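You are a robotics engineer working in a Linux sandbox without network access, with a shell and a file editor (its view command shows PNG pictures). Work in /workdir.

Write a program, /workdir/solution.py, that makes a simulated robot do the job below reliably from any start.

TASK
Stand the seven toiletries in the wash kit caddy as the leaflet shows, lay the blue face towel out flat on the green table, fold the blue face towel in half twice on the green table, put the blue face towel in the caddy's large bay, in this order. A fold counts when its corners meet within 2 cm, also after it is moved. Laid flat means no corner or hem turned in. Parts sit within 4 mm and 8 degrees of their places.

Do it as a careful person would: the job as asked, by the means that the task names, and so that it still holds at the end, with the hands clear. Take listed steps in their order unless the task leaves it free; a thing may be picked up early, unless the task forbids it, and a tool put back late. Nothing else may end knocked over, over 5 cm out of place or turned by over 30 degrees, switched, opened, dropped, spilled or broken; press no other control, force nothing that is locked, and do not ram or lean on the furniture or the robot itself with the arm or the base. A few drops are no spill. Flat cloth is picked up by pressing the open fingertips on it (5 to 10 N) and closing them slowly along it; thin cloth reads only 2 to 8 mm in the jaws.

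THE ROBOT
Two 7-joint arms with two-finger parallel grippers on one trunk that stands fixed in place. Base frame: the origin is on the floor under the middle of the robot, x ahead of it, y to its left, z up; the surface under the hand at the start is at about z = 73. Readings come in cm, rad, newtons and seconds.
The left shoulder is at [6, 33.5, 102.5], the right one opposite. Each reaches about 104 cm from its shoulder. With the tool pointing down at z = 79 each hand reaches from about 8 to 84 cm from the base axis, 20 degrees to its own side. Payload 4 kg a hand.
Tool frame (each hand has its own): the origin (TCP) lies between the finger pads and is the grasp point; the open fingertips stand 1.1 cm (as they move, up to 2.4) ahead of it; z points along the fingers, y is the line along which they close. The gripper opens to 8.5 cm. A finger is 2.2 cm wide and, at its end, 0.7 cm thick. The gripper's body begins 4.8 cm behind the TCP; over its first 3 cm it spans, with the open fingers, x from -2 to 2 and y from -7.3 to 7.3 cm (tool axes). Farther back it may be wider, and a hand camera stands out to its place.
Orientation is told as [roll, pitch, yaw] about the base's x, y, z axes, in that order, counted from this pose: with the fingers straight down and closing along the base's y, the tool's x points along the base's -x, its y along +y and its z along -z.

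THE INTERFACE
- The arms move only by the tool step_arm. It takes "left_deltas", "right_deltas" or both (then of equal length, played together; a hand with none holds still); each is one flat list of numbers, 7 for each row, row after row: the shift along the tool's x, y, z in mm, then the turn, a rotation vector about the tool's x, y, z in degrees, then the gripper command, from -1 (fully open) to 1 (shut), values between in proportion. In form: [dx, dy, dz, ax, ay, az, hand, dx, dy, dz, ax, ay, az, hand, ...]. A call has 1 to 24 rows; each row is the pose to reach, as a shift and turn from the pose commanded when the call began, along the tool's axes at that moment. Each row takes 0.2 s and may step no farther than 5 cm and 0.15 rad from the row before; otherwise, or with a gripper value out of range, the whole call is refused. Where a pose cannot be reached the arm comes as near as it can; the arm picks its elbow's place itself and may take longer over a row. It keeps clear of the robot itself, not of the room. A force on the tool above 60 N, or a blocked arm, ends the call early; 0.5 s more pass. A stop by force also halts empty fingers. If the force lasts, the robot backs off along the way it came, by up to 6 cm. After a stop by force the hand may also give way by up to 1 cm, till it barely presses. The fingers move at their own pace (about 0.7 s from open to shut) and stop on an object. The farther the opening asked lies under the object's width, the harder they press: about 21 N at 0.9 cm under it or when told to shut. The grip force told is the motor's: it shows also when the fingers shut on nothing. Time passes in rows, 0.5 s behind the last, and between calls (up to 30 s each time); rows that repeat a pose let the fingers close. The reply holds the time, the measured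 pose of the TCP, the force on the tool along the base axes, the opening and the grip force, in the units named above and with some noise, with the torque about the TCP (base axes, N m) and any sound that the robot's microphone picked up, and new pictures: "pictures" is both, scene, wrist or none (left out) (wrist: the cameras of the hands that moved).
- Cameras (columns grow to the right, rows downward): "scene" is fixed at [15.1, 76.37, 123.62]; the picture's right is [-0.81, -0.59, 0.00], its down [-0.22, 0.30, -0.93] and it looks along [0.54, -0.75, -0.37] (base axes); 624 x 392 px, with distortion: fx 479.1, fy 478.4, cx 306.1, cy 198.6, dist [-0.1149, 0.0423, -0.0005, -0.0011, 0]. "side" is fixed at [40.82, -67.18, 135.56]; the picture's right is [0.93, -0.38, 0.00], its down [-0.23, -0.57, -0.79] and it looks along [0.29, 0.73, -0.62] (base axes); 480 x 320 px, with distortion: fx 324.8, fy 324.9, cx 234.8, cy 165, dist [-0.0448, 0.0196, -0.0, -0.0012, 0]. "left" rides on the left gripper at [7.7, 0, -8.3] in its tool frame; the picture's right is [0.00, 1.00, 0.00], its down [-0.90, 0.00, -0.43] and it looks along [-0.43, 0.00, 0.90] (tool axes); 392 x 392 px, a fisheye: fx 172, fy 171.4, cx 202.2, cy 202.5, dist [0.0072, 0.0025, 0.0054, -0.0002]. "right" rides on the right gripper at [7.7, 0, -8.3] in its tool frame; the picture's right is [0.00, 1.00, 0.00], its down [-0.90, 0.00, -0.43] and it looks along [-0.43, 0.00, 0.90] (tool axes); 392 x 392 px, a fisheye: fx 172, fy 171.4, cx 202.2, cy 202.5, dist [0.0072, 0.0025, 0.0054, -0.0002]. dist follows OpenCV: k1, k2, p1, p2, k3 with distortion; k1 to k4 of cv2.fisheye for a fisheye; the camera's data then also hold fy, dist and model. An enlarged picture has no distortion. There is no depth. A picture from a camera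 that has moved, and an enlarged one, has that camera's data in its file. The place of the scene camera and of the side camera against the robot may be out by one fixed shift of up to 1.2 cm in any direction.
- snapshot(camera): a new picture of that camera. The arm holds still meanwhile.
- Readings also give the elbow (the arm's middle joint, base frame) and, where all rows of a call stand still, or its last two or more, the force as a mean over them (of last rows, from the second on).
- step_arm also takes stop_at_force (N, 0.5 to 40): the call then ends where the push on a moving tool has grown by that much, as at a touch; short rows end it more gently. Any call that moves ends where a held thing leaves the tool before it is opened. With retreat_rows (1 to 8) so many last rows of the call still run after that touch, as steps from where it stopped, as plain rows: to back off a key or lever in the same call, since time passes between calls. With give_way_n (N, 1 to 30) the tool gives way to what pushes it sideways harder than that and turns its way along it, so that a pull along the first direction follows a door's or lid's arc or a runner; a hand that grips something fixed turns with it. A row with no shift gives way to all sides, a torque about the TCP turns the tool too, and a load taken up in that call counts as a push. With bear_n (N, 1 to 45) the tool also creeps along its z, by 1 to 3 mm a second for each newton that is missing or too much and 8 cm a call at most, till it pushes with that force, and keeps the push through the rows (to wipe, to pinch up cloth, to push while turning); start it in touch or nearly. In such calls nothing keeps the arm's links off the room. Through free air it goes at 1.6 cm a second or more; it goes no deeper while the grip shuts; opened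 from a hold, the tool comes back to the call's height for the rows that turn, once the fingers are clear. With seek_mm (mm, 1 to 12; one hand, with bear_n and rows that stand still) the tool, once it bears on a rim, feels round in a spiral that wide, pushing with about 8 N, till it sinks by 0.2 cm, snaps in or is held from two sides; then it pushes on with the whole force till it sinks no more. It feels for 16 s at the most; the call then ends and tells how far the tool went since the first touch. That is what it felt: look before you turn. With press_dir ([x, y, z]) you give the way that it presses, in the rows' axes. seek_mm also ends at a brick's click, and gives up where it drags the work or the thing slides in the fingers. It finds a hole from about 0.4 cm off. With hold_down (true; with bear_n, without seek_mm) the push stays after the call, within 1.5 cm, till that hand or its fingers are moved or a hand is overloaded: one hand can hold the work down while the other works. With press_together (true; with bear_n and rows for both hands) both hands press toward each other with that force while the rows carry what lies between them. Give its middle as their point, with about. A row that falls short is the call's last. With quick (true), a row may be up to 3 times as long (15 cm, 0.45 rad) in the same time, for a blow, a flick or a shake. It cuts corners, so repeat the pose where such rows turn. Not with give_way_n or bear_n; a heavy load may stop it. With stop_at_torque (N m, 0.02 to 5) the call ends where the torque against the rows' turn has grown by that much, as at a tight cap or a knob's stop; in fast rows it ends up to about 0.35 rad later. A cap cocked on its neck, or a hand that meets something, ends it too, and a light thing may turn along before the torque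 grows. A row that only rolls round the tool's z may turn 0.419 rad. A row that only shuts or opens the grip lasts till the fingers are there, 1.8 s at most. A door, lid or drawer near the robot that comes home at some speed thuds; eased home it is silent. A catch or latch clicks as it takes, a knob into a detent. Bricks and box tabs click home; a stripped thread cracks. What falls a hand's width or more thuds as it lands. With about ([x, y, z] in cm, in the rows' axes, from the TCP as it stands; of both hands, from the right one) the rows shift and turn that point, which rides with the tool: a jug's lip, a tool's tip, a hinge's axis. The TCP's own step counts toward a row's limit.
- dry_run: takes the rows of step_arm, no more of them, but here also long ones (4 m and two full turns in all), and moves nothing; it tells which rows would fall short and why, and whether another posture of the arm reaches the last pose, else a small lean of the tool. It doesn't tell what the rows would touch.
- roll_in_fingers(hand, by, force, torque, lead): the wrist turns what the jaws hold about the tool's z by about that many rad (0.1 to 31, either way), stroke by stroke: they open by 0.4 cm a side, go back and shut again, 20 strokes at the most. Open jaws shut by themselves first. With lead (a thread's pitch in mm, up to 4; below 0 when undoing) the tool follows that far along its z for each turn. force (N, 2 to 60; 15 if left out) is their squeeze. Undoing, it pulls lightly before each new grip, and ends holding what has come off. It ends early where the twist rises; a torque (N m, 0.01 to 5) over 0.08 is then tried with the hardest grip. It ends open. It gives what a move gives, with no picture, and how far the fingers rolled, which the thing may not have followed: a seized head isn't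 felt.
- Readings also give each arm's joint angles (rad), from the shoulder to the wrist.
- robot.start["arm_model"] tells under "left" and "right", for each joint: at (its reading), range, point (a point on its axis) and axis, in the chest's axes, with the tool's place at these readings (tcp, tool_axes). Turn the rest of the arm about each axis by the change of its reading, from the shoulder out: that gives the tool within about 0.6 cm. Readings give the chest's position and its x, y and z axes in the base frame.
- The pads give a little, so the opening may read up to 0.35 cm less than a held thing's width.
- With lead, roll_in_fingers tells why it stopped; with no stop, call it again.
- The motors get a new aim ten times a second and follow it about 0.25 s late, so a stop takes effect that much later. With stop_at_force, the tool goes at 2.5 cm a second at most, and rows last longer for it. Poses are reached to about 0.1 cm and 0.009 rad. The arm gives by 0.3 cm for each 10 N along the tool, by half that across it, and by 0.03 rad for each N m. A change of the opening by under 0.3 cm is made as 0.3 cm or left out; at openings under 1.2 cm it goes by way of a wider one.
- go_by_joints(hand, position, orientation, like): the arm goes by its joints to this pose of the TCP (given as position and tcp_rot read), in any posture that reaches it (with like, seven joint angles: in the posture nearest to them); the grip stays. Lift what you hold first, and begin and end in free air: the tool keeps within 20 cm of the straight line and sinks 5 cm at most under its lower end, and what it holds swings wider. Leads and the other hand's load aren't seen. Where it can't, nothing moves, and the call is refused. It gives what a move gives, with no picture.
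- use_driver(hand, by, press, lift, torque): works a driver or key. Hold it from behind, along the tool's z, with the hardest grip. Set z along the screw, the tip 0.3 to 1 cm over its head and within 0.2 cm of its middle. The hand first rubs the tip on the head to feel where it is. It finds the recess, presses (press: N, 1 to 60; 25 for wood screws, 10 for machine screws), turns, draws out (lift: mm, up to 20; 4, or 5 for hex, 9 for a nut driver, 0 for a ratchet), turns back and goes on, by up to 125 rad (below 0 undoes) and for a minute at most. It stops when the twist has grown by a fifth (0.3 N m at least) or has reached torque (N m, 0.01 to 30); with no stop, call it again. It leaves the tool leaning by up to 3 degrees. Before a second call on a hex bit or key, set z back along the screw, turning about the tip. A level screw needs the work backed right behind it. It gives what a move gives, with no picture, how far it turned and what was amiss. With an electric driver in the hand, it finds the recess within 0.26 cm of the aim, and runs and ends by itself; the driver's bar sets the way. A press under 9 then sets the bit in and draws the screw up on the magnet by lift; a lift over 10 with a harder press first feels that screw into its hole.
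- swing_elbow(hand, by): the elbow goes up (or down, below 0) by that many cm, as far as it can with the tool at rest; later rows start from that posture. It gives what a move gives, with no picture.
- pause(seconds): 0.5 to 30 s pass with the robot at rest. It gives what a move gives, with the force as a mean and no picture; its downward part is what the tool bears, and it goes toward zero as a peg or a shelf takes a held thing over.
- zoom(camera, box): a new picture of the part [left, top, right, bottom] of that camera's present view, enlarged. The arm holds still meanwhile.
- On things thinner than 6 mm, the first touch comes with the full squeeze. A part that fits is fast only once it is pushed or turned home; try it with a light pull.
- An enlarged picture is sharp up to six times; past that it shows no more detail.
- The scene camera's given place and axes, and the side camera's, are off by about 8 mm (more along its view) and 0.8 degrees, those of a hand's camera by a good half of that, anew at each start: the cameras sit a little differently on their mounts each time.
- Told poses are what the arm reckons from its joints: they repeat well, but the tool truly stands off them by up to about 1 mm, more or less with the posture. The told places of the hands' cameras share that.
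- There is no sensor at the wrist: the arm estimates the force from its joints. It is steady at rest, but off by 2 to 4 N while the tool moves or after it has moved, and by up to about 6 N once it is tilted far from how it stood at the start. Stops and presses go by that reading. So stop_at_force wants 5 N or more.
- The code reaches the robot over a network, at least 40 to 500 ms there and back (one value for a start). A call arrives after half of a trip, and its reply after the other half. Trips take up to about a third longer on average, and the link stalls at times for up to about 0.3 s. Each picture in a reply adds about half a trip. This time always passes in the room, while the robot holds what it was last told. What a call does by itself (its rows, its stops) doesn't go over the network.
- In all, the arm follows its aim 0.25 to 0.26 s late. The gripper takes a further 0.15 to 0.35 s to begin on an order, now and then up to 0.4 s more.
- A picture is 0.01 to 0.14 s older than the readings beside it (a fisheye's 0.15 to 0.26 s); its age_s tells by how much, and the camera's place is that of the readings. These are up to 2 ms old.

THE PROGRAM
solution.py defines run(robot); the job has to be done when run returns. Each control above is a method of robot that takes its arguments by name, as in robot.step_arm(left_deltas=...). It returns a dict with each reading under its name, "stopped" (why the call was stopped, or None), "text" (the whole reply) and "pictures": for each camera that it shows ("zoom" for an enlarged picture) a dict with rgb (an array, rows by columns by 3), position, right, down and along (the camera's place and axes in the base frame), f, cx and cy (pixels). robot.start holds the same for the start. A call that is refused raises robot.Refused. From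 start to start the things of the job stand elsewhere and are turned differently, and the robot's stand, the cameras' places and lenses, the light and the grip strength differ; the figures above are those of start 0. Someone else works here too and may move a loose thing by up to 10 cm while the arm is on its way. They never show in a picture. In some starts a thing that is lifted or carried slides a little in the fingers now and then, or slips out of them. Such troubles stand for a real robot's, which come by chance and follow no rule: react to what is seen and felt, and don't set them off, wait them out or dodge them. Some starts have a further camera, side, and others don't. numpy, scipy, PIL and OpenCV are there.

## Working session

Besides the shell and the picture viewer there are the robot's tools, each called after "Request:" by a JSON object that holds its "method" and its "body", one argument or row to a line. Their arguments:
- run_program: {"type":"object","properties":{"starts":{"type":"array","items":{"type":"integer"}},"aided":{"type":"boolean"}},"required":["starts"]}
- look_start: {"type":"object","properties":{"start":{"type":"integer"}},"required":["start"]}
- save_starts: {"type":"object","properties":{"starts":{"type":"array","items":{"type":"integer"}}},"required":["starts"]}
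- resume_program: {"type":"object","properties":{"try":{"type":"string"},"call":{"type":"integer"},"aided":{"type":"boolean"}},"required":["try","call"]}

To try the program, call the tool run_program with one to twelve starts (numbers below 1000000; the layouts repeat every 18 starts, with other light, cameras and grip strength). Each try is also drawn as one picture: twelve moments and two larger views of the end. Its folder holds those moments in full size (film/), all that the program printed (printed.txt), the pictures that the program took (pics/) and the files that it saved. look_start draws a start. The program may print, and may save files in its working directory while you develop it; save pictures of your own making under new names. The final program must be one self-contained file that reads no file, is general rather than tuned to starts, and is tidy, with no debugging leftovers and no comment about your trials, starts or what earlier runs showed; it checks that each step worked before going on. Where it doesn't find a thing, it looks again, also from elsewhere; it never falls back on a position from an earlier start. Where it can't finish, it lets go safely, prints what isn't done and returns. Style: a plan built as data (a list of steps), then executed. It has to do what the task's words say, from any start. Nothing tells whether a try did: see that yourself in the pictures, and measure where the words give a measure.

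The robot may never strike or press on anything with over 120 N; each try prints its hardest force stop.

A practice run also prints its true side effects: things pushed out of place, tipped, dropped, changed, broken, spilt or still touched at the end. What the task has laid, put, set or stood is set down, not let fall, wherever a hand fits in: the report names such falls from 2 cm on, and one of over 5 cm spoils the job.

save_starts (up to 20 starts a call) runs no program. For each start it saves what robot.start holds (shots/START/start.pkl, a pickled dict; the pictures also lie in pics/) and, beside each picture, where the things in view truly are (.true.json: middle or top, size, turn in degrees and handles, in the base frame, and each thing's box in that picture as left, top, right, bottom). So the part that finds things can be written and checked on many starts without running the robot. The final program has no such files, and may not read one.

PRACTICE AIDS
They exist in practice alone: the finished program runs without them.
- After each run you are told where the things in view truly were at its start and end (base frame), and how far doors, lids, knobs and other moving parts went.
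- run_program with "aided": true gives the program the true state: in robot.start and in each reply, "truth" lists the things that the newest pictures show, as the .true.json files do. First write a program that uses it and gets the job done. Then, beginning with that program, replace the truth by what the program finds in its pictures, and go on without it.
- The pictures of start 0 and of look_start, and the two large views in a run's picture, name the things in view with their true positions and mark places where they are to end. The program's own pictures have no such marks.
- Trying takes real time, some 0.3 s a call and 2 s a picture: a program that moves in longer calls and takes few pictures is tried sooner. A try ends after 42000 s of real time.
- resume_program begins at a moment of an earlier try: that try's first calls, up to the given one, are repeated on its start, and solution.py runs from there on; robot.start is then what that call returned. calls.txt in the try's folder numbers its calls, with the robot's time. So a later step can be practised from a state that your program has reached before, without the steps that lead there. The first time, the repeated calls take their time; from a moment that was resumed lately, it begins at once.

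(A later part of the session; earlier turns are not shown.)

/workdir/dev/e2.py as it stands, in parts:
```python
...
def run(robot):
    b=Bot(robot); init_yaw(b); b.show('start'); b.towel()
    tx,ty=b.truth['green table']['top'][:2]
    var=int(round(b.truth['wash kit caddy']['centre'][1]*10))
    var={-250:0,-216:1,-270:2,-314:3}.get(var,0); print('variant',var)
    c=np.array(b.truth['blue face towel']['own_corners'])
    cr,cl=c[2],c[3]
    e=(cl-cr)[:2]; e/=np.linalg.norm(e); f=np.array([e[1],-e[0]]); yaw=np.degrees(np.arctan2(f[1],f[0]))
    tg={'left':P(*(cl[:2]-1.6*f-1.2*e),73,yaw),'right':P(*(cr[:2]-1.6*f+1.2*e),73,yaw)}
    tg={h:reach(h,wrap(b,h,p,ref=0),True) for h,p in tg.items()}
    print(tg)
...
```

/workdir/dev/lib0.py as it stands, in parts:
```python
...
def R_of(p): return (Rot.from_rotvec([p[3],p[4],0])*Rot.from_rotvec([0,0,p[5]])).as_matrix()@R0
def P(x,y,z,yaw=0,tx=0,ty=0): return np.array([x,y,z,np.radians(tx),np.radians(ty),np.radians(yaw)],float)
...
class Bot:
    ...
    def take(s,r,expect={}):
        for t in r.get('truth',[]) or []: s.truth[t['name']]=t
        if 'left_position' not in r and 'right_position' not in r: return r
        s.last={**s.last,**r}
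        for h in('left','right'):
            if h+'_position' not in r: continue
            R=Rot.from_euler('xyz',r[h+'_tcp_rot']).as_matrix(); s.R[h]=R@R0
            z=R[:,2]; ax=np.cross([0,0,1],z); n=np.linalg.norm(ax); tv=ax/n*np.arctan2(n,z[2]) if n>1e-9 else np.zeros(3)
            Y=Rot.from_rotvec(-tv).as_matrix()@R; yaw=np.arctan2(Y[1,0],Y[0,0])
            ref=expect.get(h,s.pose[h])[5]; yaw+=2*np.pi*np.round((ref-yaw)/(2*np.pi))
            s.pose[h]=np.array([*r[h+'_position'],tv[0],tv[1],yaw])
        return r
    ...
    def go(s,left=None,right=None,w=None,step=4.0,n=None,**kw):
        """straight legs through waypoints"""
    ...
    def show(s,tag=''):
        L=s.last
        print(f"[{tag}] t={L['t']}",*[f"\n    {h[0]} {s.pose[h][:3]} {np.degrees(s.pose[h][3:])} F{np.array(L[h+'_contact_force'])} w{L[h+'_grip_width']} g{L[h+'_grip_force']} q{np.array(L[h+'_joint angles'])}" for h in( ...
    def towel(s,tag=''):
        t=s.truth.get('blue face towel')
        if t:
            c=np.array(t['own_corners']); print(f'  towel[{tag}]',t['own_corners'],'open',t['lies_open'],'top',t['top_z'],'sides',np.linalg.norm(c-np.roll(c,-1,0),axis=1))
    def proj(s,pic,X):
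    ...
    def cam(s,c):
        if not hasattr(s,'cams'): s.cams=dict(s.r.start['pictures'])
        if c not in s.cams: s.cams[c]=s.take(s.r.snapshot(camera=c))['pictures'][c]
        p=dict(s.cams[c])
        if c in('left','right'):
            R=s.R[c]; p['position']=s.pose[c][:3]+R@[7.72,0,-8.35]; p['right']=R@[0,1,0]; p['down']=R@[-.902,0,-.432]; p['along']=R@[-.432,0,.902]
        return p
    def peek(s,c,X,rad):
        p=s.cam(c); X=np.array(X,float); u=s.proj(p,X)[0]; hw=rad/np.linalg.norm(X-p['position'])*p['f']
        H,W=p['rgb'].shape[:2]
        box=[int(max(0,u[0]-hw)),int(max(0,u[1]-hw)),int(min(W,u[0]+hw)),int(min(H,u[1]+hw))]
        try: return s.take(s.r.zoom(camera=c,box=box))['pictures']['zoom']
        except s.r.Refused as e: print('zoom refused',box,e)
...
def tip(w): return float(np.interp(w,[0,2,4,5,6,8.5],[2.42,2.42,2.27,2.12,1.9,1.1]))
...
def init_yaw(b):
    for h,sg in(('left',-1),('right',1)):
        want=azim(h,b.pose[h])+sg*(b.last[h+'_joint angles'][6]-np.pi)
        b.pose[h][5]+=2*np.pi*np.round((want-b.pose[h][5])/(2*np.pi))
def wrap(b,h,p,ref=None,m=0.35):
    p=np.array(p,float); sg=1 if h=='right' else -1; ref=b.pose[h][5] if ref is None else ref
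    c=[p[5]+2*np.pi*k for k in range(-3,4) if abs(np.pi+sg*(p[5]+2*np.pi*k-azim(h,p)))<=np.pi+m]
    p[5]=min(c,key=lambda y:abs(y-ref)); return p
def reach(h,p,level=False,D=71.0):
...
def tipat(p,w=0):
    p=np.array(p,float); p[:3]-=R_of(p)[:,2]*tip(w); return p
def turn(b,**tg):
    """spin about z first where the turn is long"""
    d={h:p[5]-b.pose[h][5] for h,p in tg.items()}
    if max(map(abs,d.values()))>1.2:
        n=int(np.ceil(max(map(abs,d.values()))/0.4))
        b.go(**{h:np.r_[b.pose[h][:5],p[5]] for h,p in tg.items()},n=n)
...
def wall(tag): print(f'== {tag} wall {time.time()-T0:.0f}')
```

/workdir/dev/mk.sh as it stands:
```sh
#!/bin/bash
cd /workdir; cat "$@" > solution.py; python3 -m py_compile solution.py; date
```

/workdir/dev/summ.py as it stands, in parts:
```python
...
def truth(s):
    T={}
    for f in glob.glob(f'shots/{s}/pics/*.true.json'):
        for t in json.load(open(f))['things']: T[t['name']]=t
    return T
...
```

```bash
cd /workdir; cat >> dev/lib0.py <<'E'
import builtins
LOG=open('log.txt','w')
def print(*a,**k): builtins.print(*a,file=LOG,flush=True)
def say(*a): builtins.print(*a); print(*a)
def lean(c,a): return np.array([c[1],-c[0]])*a
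def press_pinch(b,tg,w=5,n=8,force=7,h=.5,shift={}):
    """tg: hand -> pose of the tips' middle"""
    def at(p,dz):
        p=p.copy(); R=R_of(p); p[2]=73+dz+1.1*abs(R[2,0]); d=abs(R[2,1])
        p[2]+=max((w/2+.7)*d,h-w/2*d); p[:3]-=R[:,2]*tip(w); return p
    b.go(**{k:[at(p,6),at(p,1.2),at(p,.2)] for k,p in tg.items()},w=w)
    kw={}
    b.go(**{k:b.pose[k] for k in tg},w=w,n=3,bear_n=force); b.show('borne')
    b.go(**{k:b.pose[k]+np.r_[shift.get(k,[0,0]),0,0,0,0] for k in tg},w=0,n=n,bear_n=force); b.show('pinched')
def scoop(b,k,inner,c,yaw,h,w0=6,w1=1.6,low=.05):
    """inner finger rests at `inner` on a stack h high; the outer one sweeps along the table"""
    def at(w,dz=0,wcmd=None):
        a=np.arcsin(min(.75,h/(w+.7))); p=np.r_[inner,73+low+h+dz,lean(c,a),yaw]
        R=R_of(p); y=R[:,1]*np.sign(R[:2,1]@c); p[:3]-=y*w/2+R[:,2]*tip(w)
        return np.r_[p,w if wcmd is None else wcmd]
    b.go(**{k:[at(w0,6),at(w0,1),at(w0,.5),at(w0)]}); b.show('borne')
    b.go(**{k:[at(w) for w in np.linspace(w0,w1,14)]+[at(w1,0,0)]*2},n=1); b.show('pinched')
E
cat > dev/e3.py <<'E'
KEYS=[17.05,3.41,15.9,32.59,32.19,28.42,-4.72,36.17,-0.74,-4.09,13.46,5.49]
def unit(v): v=np.array(v,float)[:2]; return v/np.linalg.norm(v)
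def deg(v): return np.degrees(np.arctan2(v[1],v[0]))
def C(b): return np.array(b.truth['blue face towel']['own_corners'])
def views(b,X,rad):
    b.peek('scene',X,rad); b.peek('side',X,rad)
def letgo(b,hs,w=3.5):
    b.go(**{h:b.pose[h] for h in hs},w=w,n=2)
    b.go(**{h:b.pose[h]+[0,0,5,0,0,0] for h in hs},step=1.5)
def report(b,tag):
    c=C(b); say(tag,'t',b.last['t'],'top',b.truth['blue face towel']['top_z'],'c2',c[2],'d0',c[0]-c[2],'d1',c[1]-c[2],'d3',c[3]-c[2])
def flatten(b,xn,cy):
    c=C(b); cr,cl=c[2],c[3]
    e=unit(cl-cr); f=np.array([e[1],-e[0]]); yaw=deg(f)
    tg={'left':P(*(cl[:2]-1.7*f-1.5*e),73,yaw),'right':P(*(cr[:2]-1.6*f+2.1*e),73,yaw)}
    tg={h:reach(h,wrap(b,h,p,ref=0),True) for h,p in tg.items()}
    turn(b,**tg); press_pinch(b,tg); say('corner grips',b.last['left_grip_width'],b.last['right_grip_width'])
    half=12.5
    def both(x,z): return {h:tipat(reach(h,P(x,cy+s*half,z,0))) for h,s in(('left',1),('right',-1))}
    def path(pts,**kw):
        ps=[both(*p) for p in pts]; return b.go(**{h:[p[h] for p in ps] for h in('left','right')},**kw)
    b.go(**{h:b.pose[h]+[-2,0,8,0,0,0] for h in tg},step=2.5)
    path([(xn+4,104),(xn+1,104)],step=3)
    path([(xn+1,101),(xn+8,94),(xn+22,80),(xn+25,75),(xn+27,73.6)],step=2.2); b.show('laid')
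    letgo(b,tg)
def arc(h,p0,p1,H,n=16,upto=None):
    out=[]
    for u in np.linspace(0,1,n+1)[1:upto]:
        p=p0+(p1-p0)*u; p[2]+=H*max(0,np.sin(np.pi*u))**.8
        out.append(tipat(reach(h,p)))
    return out
def fold1(b,hold):
    c=C(b); far=c[[3,2]]; near=c[[0,1]]
    e=unit(near[0]-near[1]); f=np.array([e[1],-e[0]]); yaw=deg(f); tg={};end={}
    for i,(h,s) in enumerate((('left',1),('right',-1))):
        tg[h]=reach(h,wrap(b,h,P(*(near[i,:2]+1.2*f-s*1.8*e),73,yaw-90*s)),True)
    turn(b,**tg); press_pinch(b,tg,w=4.5,shift={h:f*1.8*hold for h in tg}); say('fold1 grips',b.last['left_grip_width'],b.last['right_grip_width'])
    b.peek('left',b.pose['left'][:3],6); report(b,'pinched1')
    def ends():
        c=C(b); far=c[[3,2]]; m=far.mean(0)[:2]; e=unit(far[0]-far[1]); f=np.array([e[1],-e[0]]); half=np.linalg.norm(tg['left'][:2]-tg['right'][:2])/2
        return {h:np.r_[m-1.6*f+s*half*e,74.1,0,0,tg[h][5]] for h,s in(('left',1),('right',-1))}
    for h in tg: tg[h][:2]=b.pose[h][:2]; tg[h][2]=73.4
    end=ends(); b.go(**{h:arc(h,tg[h],end[h],11.5,upto=-2) for h in tg})
    b.peek('left',b.pose['left'][:3],8); report(b,'above1')
    end=ends(); b.go(**{h:tipat(reach(h,end[h])) for h in tg},step=1.5); b.show('folded')
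    b.peek('left',b.pose['left'][:3],6); report(b,'held1')
    letgo(b,tg)
def run(robot):
    b=Bot(robot); init_yaw(b); b.show('start'); b.towel()
    tx,ty=b.truth['green table']['top'][:2]
    k=int(np.argmin(abs(np.array(KEYS)-robot.start['pictures']['scene']['position'][0])))
    v2=(k+k//4)%3; v3=k%4; hold=(k//2)%2; say('variant hold',hold,'fold2',v2,'carry',v3)
    cy=ty-17; xn=tx-24
    flatten(b,xn,cy)
    b.go(left=P(xn+20,cy+8,95,0),right=P(xn+15,cy-18,95,0)); b.peek('left',[xn+12,cy,73],18); report(b,'flat')
    fold1(b,hold)
    hs=dict(left=P(xn+26,cy+5,95,0),right=np.r_[xn+5,cy-40,98,0,0,b.pose['right'][5]]); hs['left']=reach('left',hs['left'])
    b.go(left=b.pose['left']+[0,0,12,0,0,0],right=b.pose['right']+[0,0,12,0,0,0])
    turn(b,left=hs['left'],right=wrap(b,'right',P(60,-20,90,0),ref=0)); hs['right'][5]=b.pose['right'][5]; b.go(**hs)
    b.peek('left',[xn+19,cy,73],16); report(b,'FOLD1'); wall('fold1')
    c=C(b); e=unit(c[3]-c[2]); f=np.array([e[1],-e[0]]); yaw=np.radians(deg(f))
    L=(c[0,:2]+c[3,:2])/2-6.6*f
    if v2<2:
        p=reach('left',np.r_[L-1.4*e,73,lean(-e,np.radians(10*v2)),yaw],True); press_pinch(b,{'left':p},w=5,h=1.1,shift={'left':-e*1.5})
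    else: scoop(b,'left',L-3.7*e,-e,yaw,h=.7,w0=5,w1=1)
    say('fold2 grip',b.last['left_grip_width']); b.peek('left',b.pose['left'][:3],8); views(b,b.pose['left'][:3],9)
    p0=b.pose['left'].copy(); p0[:3]+=R_of(p0)[:,2]*2.4
    def end():
        c=C(b); return np.r_[(c[1,:2]+c[2,:2])/2-6.6*f+2.0*e,75,0,0,yaw]
    b.go(left=arc('left',p0,end(),11.5,upto=-2)); b.peek('left',b.pose['left'][:3],9); report(b,'above2')
    b.go(left=tipat(reach('left',end())),step=1.5); b.show('folded2'); views(b,b.pose['left'][:3]+[0,4,-2],11); report(b,'held2')
    letgo(b,['left'],4.5)
    c=C(b); M=c[2,:2]-6.6*f+6.6*e
    b.go(left=reach('left',np.r_[M+[7,0],92,0,0,0])); b.peek('left',[*M,74],12); report(b,'FOLD2'); wall('fold2')
    b.go(left=P(50,30,95),right=P(55,cy-20,95))
    c=C(b); Rt=c[:,:2].mean(0)-6.6*f; Sp=Rt+13.6*e
    if v3==0: press_pinch(b,{'right':reach('right',np.r_[Rt+1.6*e,73,lean(e,np.radians(17)),yaw],True)},w=6,h=1.9,shift={'right':e*1.5})
    if v3==1: scoop(b,'right',Rt+4.3*e,e,yaw,h=1.5)
    if v3==2: scoop(b,'right',Sp-4.3*e,-e,yaw,h=1.5)
    if v3==3: press_pinch(b,{'right':reach('right',np.r_[Sp-2*e,73,0,0,yaw],True)},w=7,h=2.0,force=10)
    say('carry grip',b.last['right_grip_width']); b.peek('right',b.pose['right'][:3],8); views(b,b.pose['right'][:3],9); report(b,'pinched3')
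    s=1 if v3<2 else -1
    p0=b.pose['right'].copy(); p0[:3]+=R_of(p0)[:,2]*2.4
    bay=b.truth["caddy's large bay"]; B=np.array(bay['top'][:2]); by=np.radians(bay['yaw']+90); be=np.array([-np.sin(by),np.cos(by)])
    T=lambda xy,z,a=0:tipat(reach('right',np.r_[xy,z,lean(be*s,np.radians(a)),by]))
    b.go(right=[T(p0[:2]+s*e*4,80,20),T(p0[:2]+s*e*8,91)],step=1.8); views(b,b.pose['right'][:3]-[0,0,8],12); report(b,'hang3')
    b.go(right=[T(B+s*be*6,91),T(B+s*be*6,87),T(B+s*be*1,82,10),T(B-s*be*3.5,78,20),T(B-s*be*5,75.2,20)],step=1.8); b.show('in bay'); views(b,[*B,76],12)
    letgo(b,['right'],4.5)
    b.go(right=reach('right',np.r_[B+[5,0],95,0,0,0])); b.peek('right',[*B,74],13); report(b,'BAY'); wall('bay')
E
dev/mk.sh dev/lib0.py dev/e3.py
```

```text
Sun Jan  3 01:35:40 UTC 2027
```

Request:
{"method": "run_program", "body": {
  "starts": [14,32,50,68,17,35,53,71,1,19,37,55],
  "aided": true
}}

```text
start 14: the program crashed; ended at 77 s after 28 calls; force stops 0; side effects: none; picture: runs/006_start14/film.png
truly, at the start (base frame, cm): wash kit caddy middle [62.3, -31.4, 74.2], turned -84.0 degrees; shampoo bottle middle [63.0, -46.4, 77.4], turned -129.0 degrees; cologne bottle middle [37.8, -42.1, 77.4], turned -38.0 degrees; mouthwash bottle middle [54.7, -46.5, 76.9], turned -90.0 degrees; lotion bottle middle [47.2, -48.5, 77.0], turned -78.0 degrees; soap box middle [43.2, -40.9, 76.6], turned -88.0 degrees; toothpaste box middle [42.2, -26.6, 78.2], turned -71.0 degrees; talc box middle [43.3, -14.2, 76.8], turned -74.0 degrees; blue face towel middle [61.1, 1.4, 74.8], its own corners [[60.8, 4.1, 73.3], [50.3, -5.6, 75.0], [62.6, -10.8, 73.3], [71.9, 11.3, 73.3]], 42% lying open; green table top [69.7, 17.0, 73.0], turned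 -90.0 degrees; caddy's large bay top [67.1, -30.9, 73.4], turned -84.0 degrees; price block middle [41.2, 15.0, 75.0], turned -90.0 degrees; red plug middle [49.2, -57.2, 73.5], turned 0.0 degrees; orange plug middle [44.6, -57.2, 73.5], turned 0.0 degrees; green plug middle [40.2, -57.1, 73.6], turned 0.0 degrees; blue plug middle [53.7, -68.6, 73.6], turned 0.0 degrees
truly, at the end (base frame, cm): wash kit caddy middle [62.3, -31.4, 74.2], turned -84.0 degrees; shampoo bottle middle [63.0, -46.4, 77.4], turned -129.0 degrees; cologne bottle middle [37.8, -42.1, 77.4], turned -38.0 degrees; mouthwash bottle middle [54.7, -46.5, 76.9], turned -90.0 degrees; lotion bottle middle [47.2, -48.5, 77.0], turned -78.0 degrees; soap box middle [43.2, -40.9, 76.6], turned -88.0 degrees; toothpaste box middle [42.2, -26.6, 78.2], turned -71.0 degrees; talc box middle [43.3, -14.2, 76.8], turned -74.0 degrees; blue face towel middle [58.7, -12.7, 74.7], its own corners [[54.8, -2.6, 73.6], [58.4, -21.2, 73.3], [76.3, -14.9, 74.3], [56.2, -11.2, 73.3]], 31% lying open; green table top [69.7, 17.0, 73.0], turned -90.0 degrees; caddy's large bay top [67.1, -30.9, 73.4], turned -84.0 degrees; wash kit leaflet middle [91.0, -29.1, 86.3], turned -91.0 degrees; price block middle [41.2, 15.0, 75.0], turned -90.0 degrees
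variant hold 0 fold2 0 carry 0
corner grips 0.0 0.48
flat t 39.0 top 77.2 c2 [ 76.9 -14.   74.9] d0 [-19.   11.8  -1.1] d1 [-26.7  -6.1  -1.6] d3 [-20.9   2.8  -1.6]
fold1 grips 0.0 0.64
pinched1 t 61.0 top 77.2 c2 [ 76.  -15.   74.2] d0 [-16.6  11.9  -1.1] d1 [-25.3  -6.   -0.9] d3 [-19.9   3.8  -0.9]
above1 t 63.9 top 85.3 c2 [ 76.3 -14.9  74.3] d0 [-21.8  12.2  -1. ] d1 [-16.7  -4.7   8.6] d3 [-20.1   3.7  -1. ]
held1 t 65.8 top 85.2 c2 [ 76.3 -14.9  74.3] d0 [-21.8  12.2  -1. ] d1 [-16.6  -4.7   8.5] d3 [-20.1   3.7  -1. ]
Traceback (most recent call last):
  File "solution.py", line 204, in run
    turn(b,left=hs['left'],right=wrap(b,'right',P(60,-20,90,0),ref=0)); hs['right'][5]=b.pose['right'][5]; b.go(**hs)
    ~~~~^^^^^^^^^^^^^^^^^^^^^^^^^^^^^^^^^^^^^^^^^^^^^^^^^^^^^^^^^^^^^^
  File "solution.py", line 121, in turn
    b.go(**{h:np.r_[b.pose[h][:5],p[5]] for h,p in tg.items()},n=n)
    ~~~~^^^^^^^^^^^^^^^^^^^^^^^^^^^^^^^^^^^^^^^^^^^^^^^^^^^^^^^^^^^
  File "solution.py", line 56, in go
    return s.rows({h:np.array(p) for h,p in paths.items()},**kw)
           ~~~~~~^^^^^^^^^^^^^^^^^^^^^^^^^^^^^^^^^^^^^^^^^^^^^^^
  File "solution.py", line 43, in rows
    r=s.take(s.r.step_arm(**args,**kw),{h:pa[i+m-1] for h,pa in paths.items()})
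             ~~~~~~~~~~~~^^^^^^^^^^^^^
Refused: row 1 steps farther than a row can; nothing moved

start 32: the program ran to its end; ended at 130 s after 62 calls; force stops 0; side effects: none; picture: runs/006_start32/film.png
truly, at the start (base frame, cm): wash kit caddy middle [62.3, -31.4, 74.2], turned -84.0 degrees; shampoo bottle middle [63.0, -46.4, 77.4], turned -129.0 degrees; cologne bottle middle [37.8, -42.1, 77.4], turned -38.0 degrees; mouthwash bottle middle [54.7, -46.5, 76.9], turned -90.0 degrees; lotion bottle middle [47.2, -48.5, 77.0], turned -78.0 degrees; soap box middle [43.2, -40.9, 76.6], turned -88.0 degrees; toothpaste box middle [42.2, -26.6, 78.2], turned -71.0 degrees; talc box middle [43.3, -14.2, 76.8], turned -74.0 degrees; blue face towel middle [61.1, 1.4, 74.8], its own corners [[60.8, 4.1, 73.3], [50.3, -5.6, 75.0], [62.6, -10.8, 73.3], [71.9, 11.3, 73.3]], 42% lying open; green table top [69.7, 17.0, 73.0], turned -90.0 degrees; caddy's large bay top [67.1, -30.9, 73.4], turned -84.0 degrees; price block middle [41.2, 15.0, 75.0], turned -90.0 degrees; red plug middle [49.2, -57.2, 73.5], turned 0.0 degrees; orange plug middle [44.6, -57.2, 73.5], turned 0.0 degrees; green plug middle [40.2, -57.1, 73.6], turned 0.0 degrees; blue plug middle [53.7, -68.6, 73.6], turned 0.0 degrees
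truly, at the end (base frame, cm): wash kit caddy middle [62.3, -31.4, 74.2], turned -84.0 degrees; shampoo bottle middle [63.0, -46.4, 77.4], turned -129.0 degrees; cologne bottle middle [37.8, -42.1, 77.4], turned -38.0 degrees; mouthwash bottle middle [54.7, -46.5, 76.9], turned -90.0 degrees; lotion bottle middle [47.2, -48.5, 77.0], turned -78.0 degrees; soap box middle [43.2, -40.9, 76.6], turned -88.0 degrees; toothpaste box middle [42.2, -26.6, 78.2], turned -71.0 degrees; talc box middle [43.5, -14.4, 76.8], turned -81.0 degrees; blue face towel middle [68.5, 5.5, 73.7], its own corners [[76.1, 19.3, 74.6], [75.0, -8.7, 74.4], [74.4, -8.7, 73.3], [75.2, 19.3, 73.3]], 51% lying open; green table top [69.7, 17.0, 73.0], turned -90.0 degrees; caddy's large bay top [67.1, -30.9, 73.4], turned -84.0 degrees; yellow t-shirt middle [56.9, 38.0, 75.2], its own corners (two of the hem, then the upper outer ends) [[51.9, 35.6, 73.3], [57.3, 38.6, 73.2], [60.1, 31.8, 73.1], [52.5, 49.5, 73.1]], the middle of its top edge [61.4, 41.5, 73.2], 22% lying open; wash kit leaflet middle [91.0, -29.1, 86.3], turned -91.0 degrees; price block middle [41.2, 15.0, 75.0], turned -90.0 degrees; red plug middle [49.2, -57.2, 73.5], turned 0.0 degrees; orange plug middle [44.6, -57.2, 73.5], turned 0.0 degrees
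variant hold 0 fold2 1 carry 1
corner grips 0.23 0.23
flat t 33.0 top 74.2 c2 [ 74.7 -13.6  73.3] d0 [-26.4  29.5   0.4] d1 [-27.6   0.8   0.1] d3 [ 1.7 27.   0. ]
fold1 grips 0.68 0.6
pinched1 t 53.6 top 74.9 c2 [ 73.9 -14.4  73.3] d0 [-24.3  30.3   0.3] d1 [-25.6   1.7   0.3] d3 [ 1.1 28.6  0. ]
above1 t 57.5 top 80.5 c2 [ 73.9 -14.3  73.3] d0 [-3.9 28.9  5.8] d1 [-4.8  0.2  5.8] d3 [ 1.1 28.6  0. ]
held1 t 60.0 top 75.6 c2 [ 74.4 -14.2  73.3] d0 [-1.2 28.6  1.2] d1 [-2.2  0.1  1. ] d3 [ 0.9 28.4  0. ]
FOLD1 t 76.9 top 74.8 c2 [ 73.9 -14.3  73.3] d0 [ 2.2 28.4  1.4] d1 [ 0.6 -0.1  1.2] d3 [ 1.3 28.5  0. ]
fold2 grip 0.0
above2 t 87.4 top 74.8 c2 [ 73.9 -14.3  73.3] d0 [ 2.2 28.4  1.4] d1 [ 0.6 -0.1  1.2] d3 [ 1.3 28.5  0. ]
held2 t 89.3 top 74.8 c2 [ 73.9 -14.3  73.3] d0 [ 2.2 28.4  1.4] d1 [ 0.6 -0.1  1.2] d3 [ 1.3 28.5  0. ]
FOLD2 t 94.6 top 74.8 c2 [ 73.9 -14.3  73.3] d0 [ 2.2 28.4  1.4] d1 [ 0.6 -0.1  1.2] d3 [ 1.3 28.5  0. ]
carry grip 0.0
pinched3 t 110.9 top 74.8 c2 [74.4 -8.7 73.3] d0 [ 1.7 28.   1.3] d1 [ 0.6 -0.1  1.2] d3 [ 0.8 28.   0. ]
hang3 t 114.9 top 74.8 c2 [74.4 -8.7 73.3] d0 [ 1.7 28.   1.3] d1 [0.6 0.  1.1] d3 [ 0.8 28.   0. ]
BAY t 129.4 top 74.8 c2 [74.4 -8.7 73.3] d0 [ 1.7 28.   1.3] d1 [0.6 0.  1.1] d3 [ 0.8 28.   0. ]

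start 50: the program crashed; ended at 81 s after 32 calls; force stops 0; side effects: none; picture: runs/006_start50/film.png
truly, at the start (base frame, cm): wash kit caddy middle [62.3, -31.4, 74.2], turned -84.0 degrees; shampoo bottle middle [63.0, -46.4, 77.4], turned -129.0 degrees; cologne bottle middle [37.8, -42.1, 77.4], turned -38.0 degrees; mouthwash bottle middle [54.7, -46.5, 76.9], turned -90.0 degrees; lotion bottle middle [47.2, -48.5, 77.0], turned -78.0 degrees; soap box middle [43.2, -40.9, 76.6], turned -88.0 degrees; toothpaste box middle [42.2, -26.6, 78.2], turned -71.0 degrees; talc box middle [43.3, -14.2, 76.8], turned -74.0 degrees; blue face towel middle [61.1, 1.4, 74.8], its own corners [[60.8, 4.1, 73.3], [50.3, -5.6, 75.0], [62.6, -10.8, 73.3], [71.9, 11.3, 73.3]], 42% lying open; green table top [69.7, 17.0, 73.0], turned -90.0 degrees; caddy's large bay top [67.1, -30.9, 73.4], turned -84.0 degrees; price block middle [41.2, 15.0, 75.0], turned -90.0 degrees; green plug middle [40.2, -57.1, 73.6], turned 0.0 degrees; orange plug middle [44.6, -57.2, 73.5], turned 0.0 degrees; red plug middle [49.2, -57.2, 73.5], turned 0.0 degrees; blue plug middle [53.7, -68.6, 73.6], turned 0.0 degrees
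truly, at the end (base frame, cm): wash kit caddy middle [62.3, -31.4, 74.2], turned -84.0 degrees; shampoo bottle middle [63.0, -46.4, 77.4], turned -129.0 degrees; cologne bottle middle [37.8, -42.1, 77.4], turned -38.0 degrees; mouthwash bottle middle [54.7, -46.5, 76.9], turned -90.0 degrees; lotion bottle middle [47.2, -48.5, 77.0], turned -78.0 degrees; soap box middle [43.2, -40.9, 76.6], turned -88.0 degrees; toothpaste box middle [42.2, -26.6, 78.2], turned -71.0 degrees; talc box middle [46.3, -11.0, 74.1], turned -51.0 degrees; blue face towel middle [67.7, -0.4, 73.7], its own corners [[76.0, 12.8, 75.1], [53.8, -3.5, 73.4], [76.2, -15.7, 73.3], [76.2, 12.6, 73.5]], 60% lying open; green table top [69.7, 17.0, 73.0], turned -90.0 degrees; caddy's large bay top [67.1, -30.9, 73.4], turned -84.0 degrees; wash kit leaflet middle [91.0, -29.1, 86.3], turned -91.0 degrees; yellow t-shirt middle [56.9, 38.0, 75.2], its own corners (two of the hem, then the upper outer ends) [[51.9, 35.6, 73.3], [57.3, 38.6, 73.2], [60.1, 31.8, 73.1], [52.5, 49.5, 73.1]], the middle of its top edge [61.4, 41.5, 73.2], 22% lying open; price block middle [41.2, 15.0, 75.0], turned -90.0 degrees
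variant hold 1 fold2 2 carry 2
corner grips 0.49 0.49
flat t 38.3 top 74.2 c2 [ 76.3 -15.6  73.3] d0 [-28.1  28.4   0.4] d1 [-27.7  -0.2   0.1] d3 [ 0.  27.9  0.9]
fold1 grips 0.43 0.0
pinched1 t 52.3 top 74.6 c2 [ 76.3 -15.6  73.3] d0 [-25.2  28.4   0.4] d1 [-28.    0.1  -0.1] d3 [ 0.  28.   0.9]
above1 t 56.5 top 80.1 c2 [ 76.2 -15.7  73.3] d0 [-4.7 28.5  5.8] d1 [-23.3  11.2   0.1] d3 [ 0.2 28.   0.9]
held1 t 58.9 top 75.3 c2 [ 76.2 -15.7  73.3] d0 [-1.7 28.2  1. ] d1 [-22.4  12.3   0.1] d3 [ 0.8 28.1  0.3]
FOLD1 t 78.0 top 75.7 c2 [ 76.2 -15.7  73.3] d0 [-0.2 28.5  1.8] d1 [-22.4  12.2   0.1] d3 [ 0.  28.3  0.2]
Traceback (most recent call last):
  File "solution.py", line 210, in run
    else: scoop(b,'left',L-3.7*e,-e,yaw,h=.7,w0=5,w1=1)
          ~~~~~^^^^^^^^^^^^^^^^^^^^^^^^^^^^^^^^^^^^^^^^
  File "solution.py", line 145, in scoop
    b.go(**{k:[at(w) for w in np.linspace(w0,w1,14)]+[at(w1,0,0)]*2},n=1); b.show('pinched')
    ~~~~^^^^^^^^^^^^^^^^^^^^^^^^^^^^^^^^^^^^^^^^^^^^^^^^^^^^^^^^^^^^^^^^^
  File "solution.py", line 56, in go
    return s.rows({h:np.array(p) for h,p in paths.items()},**kw)
           ~~~~~~^^^^^^^^^^^^^^^^^^^^^^^^^^^^^^^^^^^^^^^^^^^^^^^
  File "solution.py", line 43, in rows
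    r=s.take(s.r.step_arm(**args,**kw),{h:pa[i+m-1] for h,pa in paths.items()})
             ~~~~~~~~~~~~^^^^^^^^^^^^^
Refused: row 1 steps farther than a row can; nothing moved

start 68: the program crashed; ended at 68 s after 28 calls; force stops 0; side effects: none; picture: runs/006_start68/film.png
truly, at the start (base frame, cm): wash kit caddy middle [62.3, -31.4, 74.2], turned -84.0 degrees; shampoo bottle middle [63.0, -46.4, 77.4], turned -129.0 degrees; cologne bottle middle [37.8, -42.1, 77.4], turned -38.0 degrees; mouthwash bottle middle [54.7, -46.5, 76.9], turned -90.0 degrees; lotion bottle middle [47.2, -48.5, 77.0], turned -78.0 degrees; soap box middle [43.2, -40.9, 76.6], turned -88.0 degrees; toothpaste box middle [42.2, -26.6, 78.2], turned -71.0 degrees; talc box middle [43.3, -14.2, 76.8], turned -74.0 degrees; blue face towel middle [61.1, 1.4, 74.8], its own corners [[60.8, 4.1, 73.3], [50.3, -5.6, 75.0], [62.6, -10.8, 73.3], [71.9, 11.3, 73.3]], 42% lying open; green table top [69.7, 17.0, 73.0], turned -90.0 degrees; caddy's large bay top [67.1, -30.9, 73.4], turned -84.0 degrees; red plug middle [49.2, -57.2, 73.5], turned 0.0 degrees; orange plug middle [44.6, -57.2, 73.5], turned 0.0 degrees; green plug middle [40.2, -57.1, 73.6], turned 0.0 degrees; price block middle [41.2, 15.0, 75.0], turned -90.0 degrees; blue plug middle [53.7, -68.6, 73.6], turned 0.0 degrees
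truly, at the end (base frame, cm): wash kit caddy middle [62.3, -31.4, 74.2], turned -84.0 degrees; shampoo bottle middle [63.0, -46.4, 77.4], turned -129.0 degrees; cologne bottle middle [37.8, -42.1, 77.4], turned -38.0 degrees; mouthwash bottle middle [54.7, -46.5, 76.9], turned -90.0 degrees; lotion bottle middle [47.2, -48.5, 77.0], turned -78.0 degrees; soap box middle [43.2, -40.9, 76.6], turned -88.0 degrees; toothpaste box middle [42.2, -26.6, 78.2], turned -71.0 degrees; talc box middle [43.3, -14.2, 76.8], turned -74.0 degrees; blue face towel middle [60.5, -13.4, 74.9], its own corners [[59.2, -4.3, 73.7], [60.1, -21.8, 75.7], [77.0, -13.6, 75.2], [56.3, -14.5, 74.1]], 32% lying open; green table top [69.7, 17.0, 73.0], turned -90.0 degrees; caddy's large bay top [67.1, -30.9, 73.4], turned -84.0 degrees; wash kit leaflet middle [91.0, -29.1, 86.3], turned -91.0 degrees; price block middle [41.2, 15.0, 75.0], turned -90.0 degrees
variant hold 1 fold2 0 carry 3
corner grips 0.0 0.32
flat t 33.8 top 77.4 c2 [ 76.9 -13.6  75.3] d0 [-19.1  10.6  -1.4] d1 [-26.5  -6.4  -2. ] d3 [-21.7   2.8  -2. ]
fold1 grips 0.0 0.88
pinched1 t 49.8 top 77.8 c2 [ 76.7 -13.8  75.3] d0 [-16.    9.3  -2.2] d1 [-24.3  -7.5  -1.6] d3 [-20.7   2.   -1.9]
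above1 t 52.0 top 81.9 c2 [ 76.9 -13.5  75.2] d0 [-17.2   9.   -1.5] d1 [-21.   -7.3   5.1] d3 [-21.   -0.8  -0.9]
held1 t 56.8 top 81.3 c2 [ 77.  -13.6  75.2] d0 [-17.8   9.3  -1.5] d1 [-18.6  -6.6   4.2] d3 [-20.5  -0.9  -1. ]
Traceback (most recent call last):
  File "solution.py", line 204, in run
    turn(b,left=hs['left'],right=wrap(b,'right',P(60,-20,90,0),ref=0)); hs['right'][5]=b.pose['right'][5]; b.go(**hs)
    ~~~~^^^^^^^^^^^^^^^^^^^^^^^^^^^^^^^^^^^^^^^^^^^^^^^^^^^^^^^^^^^^^^
  File "solution.py", line 121, in turn
    b.go(**{h:np.r_[b.pose[h][:5],p[5]] for h,p in tg.items()},n=n)
    ~~~~^^^^^^^^^^^^^^^^^^^^^^^^^^^^^^^^^^^^^^^^^^^^^^^^^^^^^^^^^^^
  File "solution.py", line 56, in go
    return s.rows({h:np.array(p) for h,p in paths.items()},**kw)
           ~~~~~~^^^^^^^^^^^^^^^^^^^^^^^^^^^^^^^^^^^^^^^^^^^^^^^
  File "solution.py", line 43, in rows
    r=s.take(s.r.step_arm(**args,**kw),{h:pa[i+m-1] for h,pa in paths.items()})
             ~~~~~~~~~~~~^^^^^^^^^^^^^
Refused: row 1 steps farther than a row can; nothing moved

start 17: the program ran to its end; ended at 138 s after 59 calls; force stops 0; side effects: none; picture: runs/006_start17/film.png
truly, at the start (base frame, cm): wash kit caddy middle [63.8, -21.6, 74.2], turned -90.0 degrees; shampoo bottle middle [56.5, -36.6, 77.4], turned 20.0 degrees; cologne bottle middle [67.0, -38.2, 77.4], turned -80.0 degrees; mouthwash bottle middle [49.2, -36.7, 76.9], turned 108.0 degrees; lotion bottle middle [40.0, -28.8, 77.0], turned 52.0 degrees; soap box middle [43.5, -19.6, 76.6], turned -162.0 degrees; toothpaste box middle [38.7, -12.3, 78.2], turned -129.0 degrees; talc box middle [42.3, -36.1, 76.8], turned 139.0 degrees; blue face towel middle [57.6, 12.8, 74.8], its own corners [[56.6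, 14.1, 73.3], [48.4, 7.2, 75.2], [66.1, 1.6, 73.3], [64.0, 26.6, 73.4]], 42% lying open; green table top [69.7, 27.0, 73.0], turned -90.0 degrees; caddy's large bay top [68.6, -21.5, 73.4], turned -90.0 degrees; price block middle [41.2, 25.0, 75.0], turned -90.0 degrees; red plug middle [49.2, -47.2, 73.5], turned 0.0 degrees; orange plug middle [44.6, -47.2, 73.5], turned 0.0 degrees; green plug middle [40.2, -47.1, 73.6], turned 0.0 degrees; yellow t-shirt middle [56.9, 48.0, 75.2], its own corners (two of the hem, then the upper outer ends) [[51.9, 45.6, 73.3], [57.3, 48.6, 73.2], [60.1, 41.8, 73.1], [52.5, 59.5, 73.1]], the middle of its top edge [61.4, 51.5, 73.2], 22% lying open
truly, at the end (base frame, cm): wash kit caddy middle [63.8, -21.6, 74.2], turned -90.0 degrees; shampoo bottle middle [56.5, -36.6, 77.4], turned 20.0 degrees; cologne bottle middle [67.0, -38.2, 77.4], turned -80.0 degrees; mouthwash bottle middle [49.2, -36.7, 76.9], turned 108.0 degrees; lotion bottle middle [40.0, -28.8, 77.0], turned 52.0 degrees; soap box middle [43.5, -19.6, 76.6], turned -162.0 degrees; toothpaste box middle [38.7, -12.3, 78.2], turned -129.0 degrees; talc box middle [42.3, -36.1, 76.8], turned 139.0 degrees; blue face towel middle [68.4, -24.0, 74.8], its own corners [[73.2, -30.6, 75.3], [74.9, -30.3, 75.2], [73.4, -30.6, 73.7], [74.8, -30.1, 77.0]], 27% lying open; green table top [69.7, 27.0, 73.0], turned -90.0 degrees; caddy's large bay top [68.6, -21.5, 73.4], turned -90.0 degrees; wash kit leaflet middle [91.5, -18.1, 86.3], turned -94.0 degrees; price block middle [41.2, 25.0, 75.0], turned -90.0 degrees; yellow t-shirt middle [56.9, 48.0, 75.2], its own corners (two of the hem, then the upper outer ends) [[51.9, 45.6, 73.3], [57.3, 48.6, 73.2], [60.1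, 41.8, 73.1], [52.5, 59.5, 73.1]], the middle of its top edge [61.4, 51.5, 73.2], 22% lying open; red plug middle [49.2, -47.2, 73.5], turned 0.0 degrees; orange plug middle [44.6, -47.2, 73.5], turned 0.0 degrees
variant hold 0 fold2 2 carry 0
corner grips 0.75 0.67
flat t 32.0 top 74.5 c2 [76.1 -4.1 73.3] d0 [-28.5  28.2   0.3] d1 [-27.8  -0.6   0.1] d3 [-0.8 28.   0.5]
fold1 grips 0.72 0.72
pinched1 t 53.6 top 74.9 c2 [75.  -4.2 73.3] d0 [-26.3  28.3   0.4] d1 [-25.6  -0.3   0.3] d3 [-0.8 28.3  0.5]
above1 t 58.0 top 80.2 c2 [75.  -4.2 73.3] d0 [-5.7 28.4  5.8] d1 [-4.9 -0.1  5.7] d3 [-0.8 28.3  0.5]
held1 t 60.4 top 75.6 c2 [75.6 -4.  73.3] d0 [-3.3 28.3  1.2] d1 [-2.3 -0.3  1.1] d3 [-1.  28.1  0.6]
FOLD1 t 81.6 top 74.8 c2 [75.  -4.2 73.3] d0 [ 0.3 28.5  1.4] d1 [ 0.5 -0.2  1.2] d3 [-0.5 28.4  0.4]
fold2 grip 0.93
above2 t 95.4 top 82.3 c2 [75.2 -3.9 73.3] d0 [0.3 5.7 8.9] d1 [ 0.5 -0.1  1.1] d3 [-1.   7.3  7.3]
held2 t 97.7 top 78.2 c2 [75.2 -3.9 73.3] d0 [0.1 1.3 4.9] d1 [ 0.6 -0.2  0.6] d3 [-1.3  4.   3.9]
FOLD2 t 104.4 top 76.0 c2 [75.2 -3.9 73.3] d0 [ 0.3 -2.7  0.7] d1 [ 0.6 -0.2  0.5] d3 [ 0.  -1.1  1.6]
carry grip 1.68
pinched3 t 116.3 top 78.0 c2 [74.4 -4.  73.3] d0 [-0.7 -1.5  0. ] d1 [ 0.5 -0.1  0.9] d3 [-0.4 -0.6  3. ]
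hang3 t 121.5 top 94.7 c2 [73.9  3.5 90.3] d0 [-0.5 -0.9  0.7] d1 [0.6 0.4 1.8] d3 [-0.1  0.9  3.9]
BAY t 136.9 top 77.7 c2 [ 73.4 -30.6  73.7] d0 [-0.2  0.   1.6] d1 [1.5 0.3 1.5] d3 [1.4 0.5 3.3]

start 35: the program ran to its end; ended at 110 s after 59 calls; force stops 0; side effects: none; picture: runs/006_start35/film.png
truly, at the start (base frame, cm): wash kit caddy middle [63.8, -21.6, 74.2], turned -90.0 degrees; shampoo bottle middle [56.5, -36.6, 77.4], turned 20.0 degrees; cologne bottle middle [67.0, -38.2, 77.4], turned -80.0 degrees; mouthwash bottle middle [49.2, -36.7, 76.9], turned 108.0 degrees; lotion bottle middle [40.0, -28.8, 77.0], turned 52.0 degrees; soap box middle [43.5, -19.6, 76.6], turned -162.0 degrees; toothpaste box middle [38.7, -12.3, 78.2], turned -129.0 degrees; talc box middle [42.3, -36.1, 76.8], turned 139.0 degrees; blue face towel middle [57.6, 12.8, 74.8], its own corners [[56.6, 14.1, 73.3], [48.4, 7.2, 75.2], [66.1, 1.6, 73.3], [64.0, 26.6, 73.4]], 42% lying open; green table top [69.7, 27.0, 73.0], turned -90.0 degrees; caddy's large bay top [68.6, -21.5, 73.4], turned -90.0 degrees; price block middle [41.2, 25.0, 75.0], turned -90.0 degrees; red plug middle [49.2, -47.2, 73.5], turned 0.0 degrees; orange plug middle [44.6, -47.2, 73.5], turned 0.0 degrees; green plug middle [40.2, -47.1, 73.6], turned 0.0 degrees; blue plug middle [53.7, -58.6, 73.6], turned 0.0 degrees
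truly, at the end (base frame, cm): wash kit caddy middle [63.8, -21.6, 74.2], turned -90.0 degrees; shampoo bottle middle [56.5, -36.6, 77.4], turned 20.0 degrees; cologne bottle middle [67.0, -38.2, 77.4], turned -80.0 degrees; mouthwash bottle middle [49.2, -36.7, 76.9], turned 108.0 degrees; lotion bottle middle [40.0, -28.8, 77.0], turned 52.0 degrees; soap box middle [43.5, -19.6, 76.6], turned -162.0 degrees; toothpaste box middle [38.7, -12.3, 78.2], turned -129.0 degrees; talc box middle [42.3, -36.1, 76.8], turned 139.0 degrees; blue face towel middle [69.4, -20.7, 75.5], its own corners [[71.3, -26.6, 74.1], [72.1, -23.5, 73.7], [66.8, -11.8, 75.9], [66.6, -15.7, 75.7]], 25% lying open; green table top [69.7, 27.0, 73.0], turned -90.0 degrees; caddy's large bay top [68.6, -21.5, 73.4], turned -90.0 degrees; wash kit leaflet middle [91.5, -18.1, 86.3], turned -94.0 degrees; price block middle [41.2, 25.0, 75.0], turned -90.0 degrees; yellow t-shirt middle [56.9, 48.0, 75.2], its own corners (two of the hem, then the upper outer ends) [[51.9, 45.6, 73.3], [57.3, 48.6, 73.2], [60.1, 41.8, 73.1], [52.5, 59.5, 73.1]], the middle of its top edge [61.4, 51.5, 73.2], 22% lying open; red plug middle [49.2, -47.2, 73.5], turned 0.0 degrees; orange plug middle [44.6, -47.2, 73.5], turned 0.0 degrees
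variant hold 0 fold2 0 carry 1
corner grips 0.67 0.41
flat t 28.7 top 74.3 c2 [77.8 -4.1 73.3] d0 [-29.   27.    0.3] d1 [-27.1  -1.5   0.1] d3 [-1.6 27.8  0.5]
fold1 grips 0.44 0.78
pinched1 t 47.3 top 75.1 c2 [77.4 -4.1 73.3] d0 [-27.4  27.1   0.3] d1 [-25.6  -1.4   0.6] d3 [-2.  28.1  0.5]
above1 t 50.8 top 80.6 c2 [77.3 -4.1 73.3] d0 [-6.7 28.   5.7] d1 [-4.8 -0.3  6.2] d3 [-1.9 28.1  0.5]
held1 t 52.5 top 75.9 c2 [77.5 -4.2 73.3] d0 [-3.9 28.3  1.1] d1 [-2.1 -0.1  1.4] d3 [-1.9 28.2  0.6]
FOLD1 t 67.2 top 74.7 c2 [76.5 -4.5 73.3] d0 [ 0.3 28.7  1.4] d1 [1.2 0.  1.2] d3 [-0.8 28.6  0.3]
fold2 grip 0.7
above2 t 76.7 top 81.3 c2 [76.6 -3.8 73.3] d0 [0.2 7.3 7.5] d1 [1.2 0.  1.1] d3 [-7.1 21.1  0.1]
held2 t 78.3 top 77.6 c2 [76.7 -3.9 73.3] d0 [-0.1  4.1  4.3] d1 [1.3 0.1 0.8] d3 [-7.  19.6  0.6]
FOLD2 t 83.0 top 77.5 c2 [76.7 -3.9 73.3] d0 [ 0.7 -1.1  1.4] d1 [1.2 0.1 0.6] d3 [-7.3 19.7  0.2]
carry grip 1.15
pinched3 t 93.7 top 77.0 c2 [75.5 -2.2 73.3] d0 [-0.7 -1.   1. ] d1 [ 1.1 -0.2  0.6] d3 [-6.7 17.6  0.8]
hang3 t 97.2 top 92.4 c2 [67.4  5.2 73.3] d0 [ 4.1  1.6 10.1] d1 [5.4 1.4 8.2] d3 [ 0.7 12.5  6.9]
BAY t 109.7 top 78.8 c2 [ 66.8 -11.8  75.9] d0 [  4.5 -14.8  -1.8] d1 [  5.3 -11.7  -2.2] d3 [-0.2 -3.9 -0.2]

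start 53: the program crashed; ended at 77 s after 45 calls; force stops 0; side effects: none; picture: runs/006_start53/film.png
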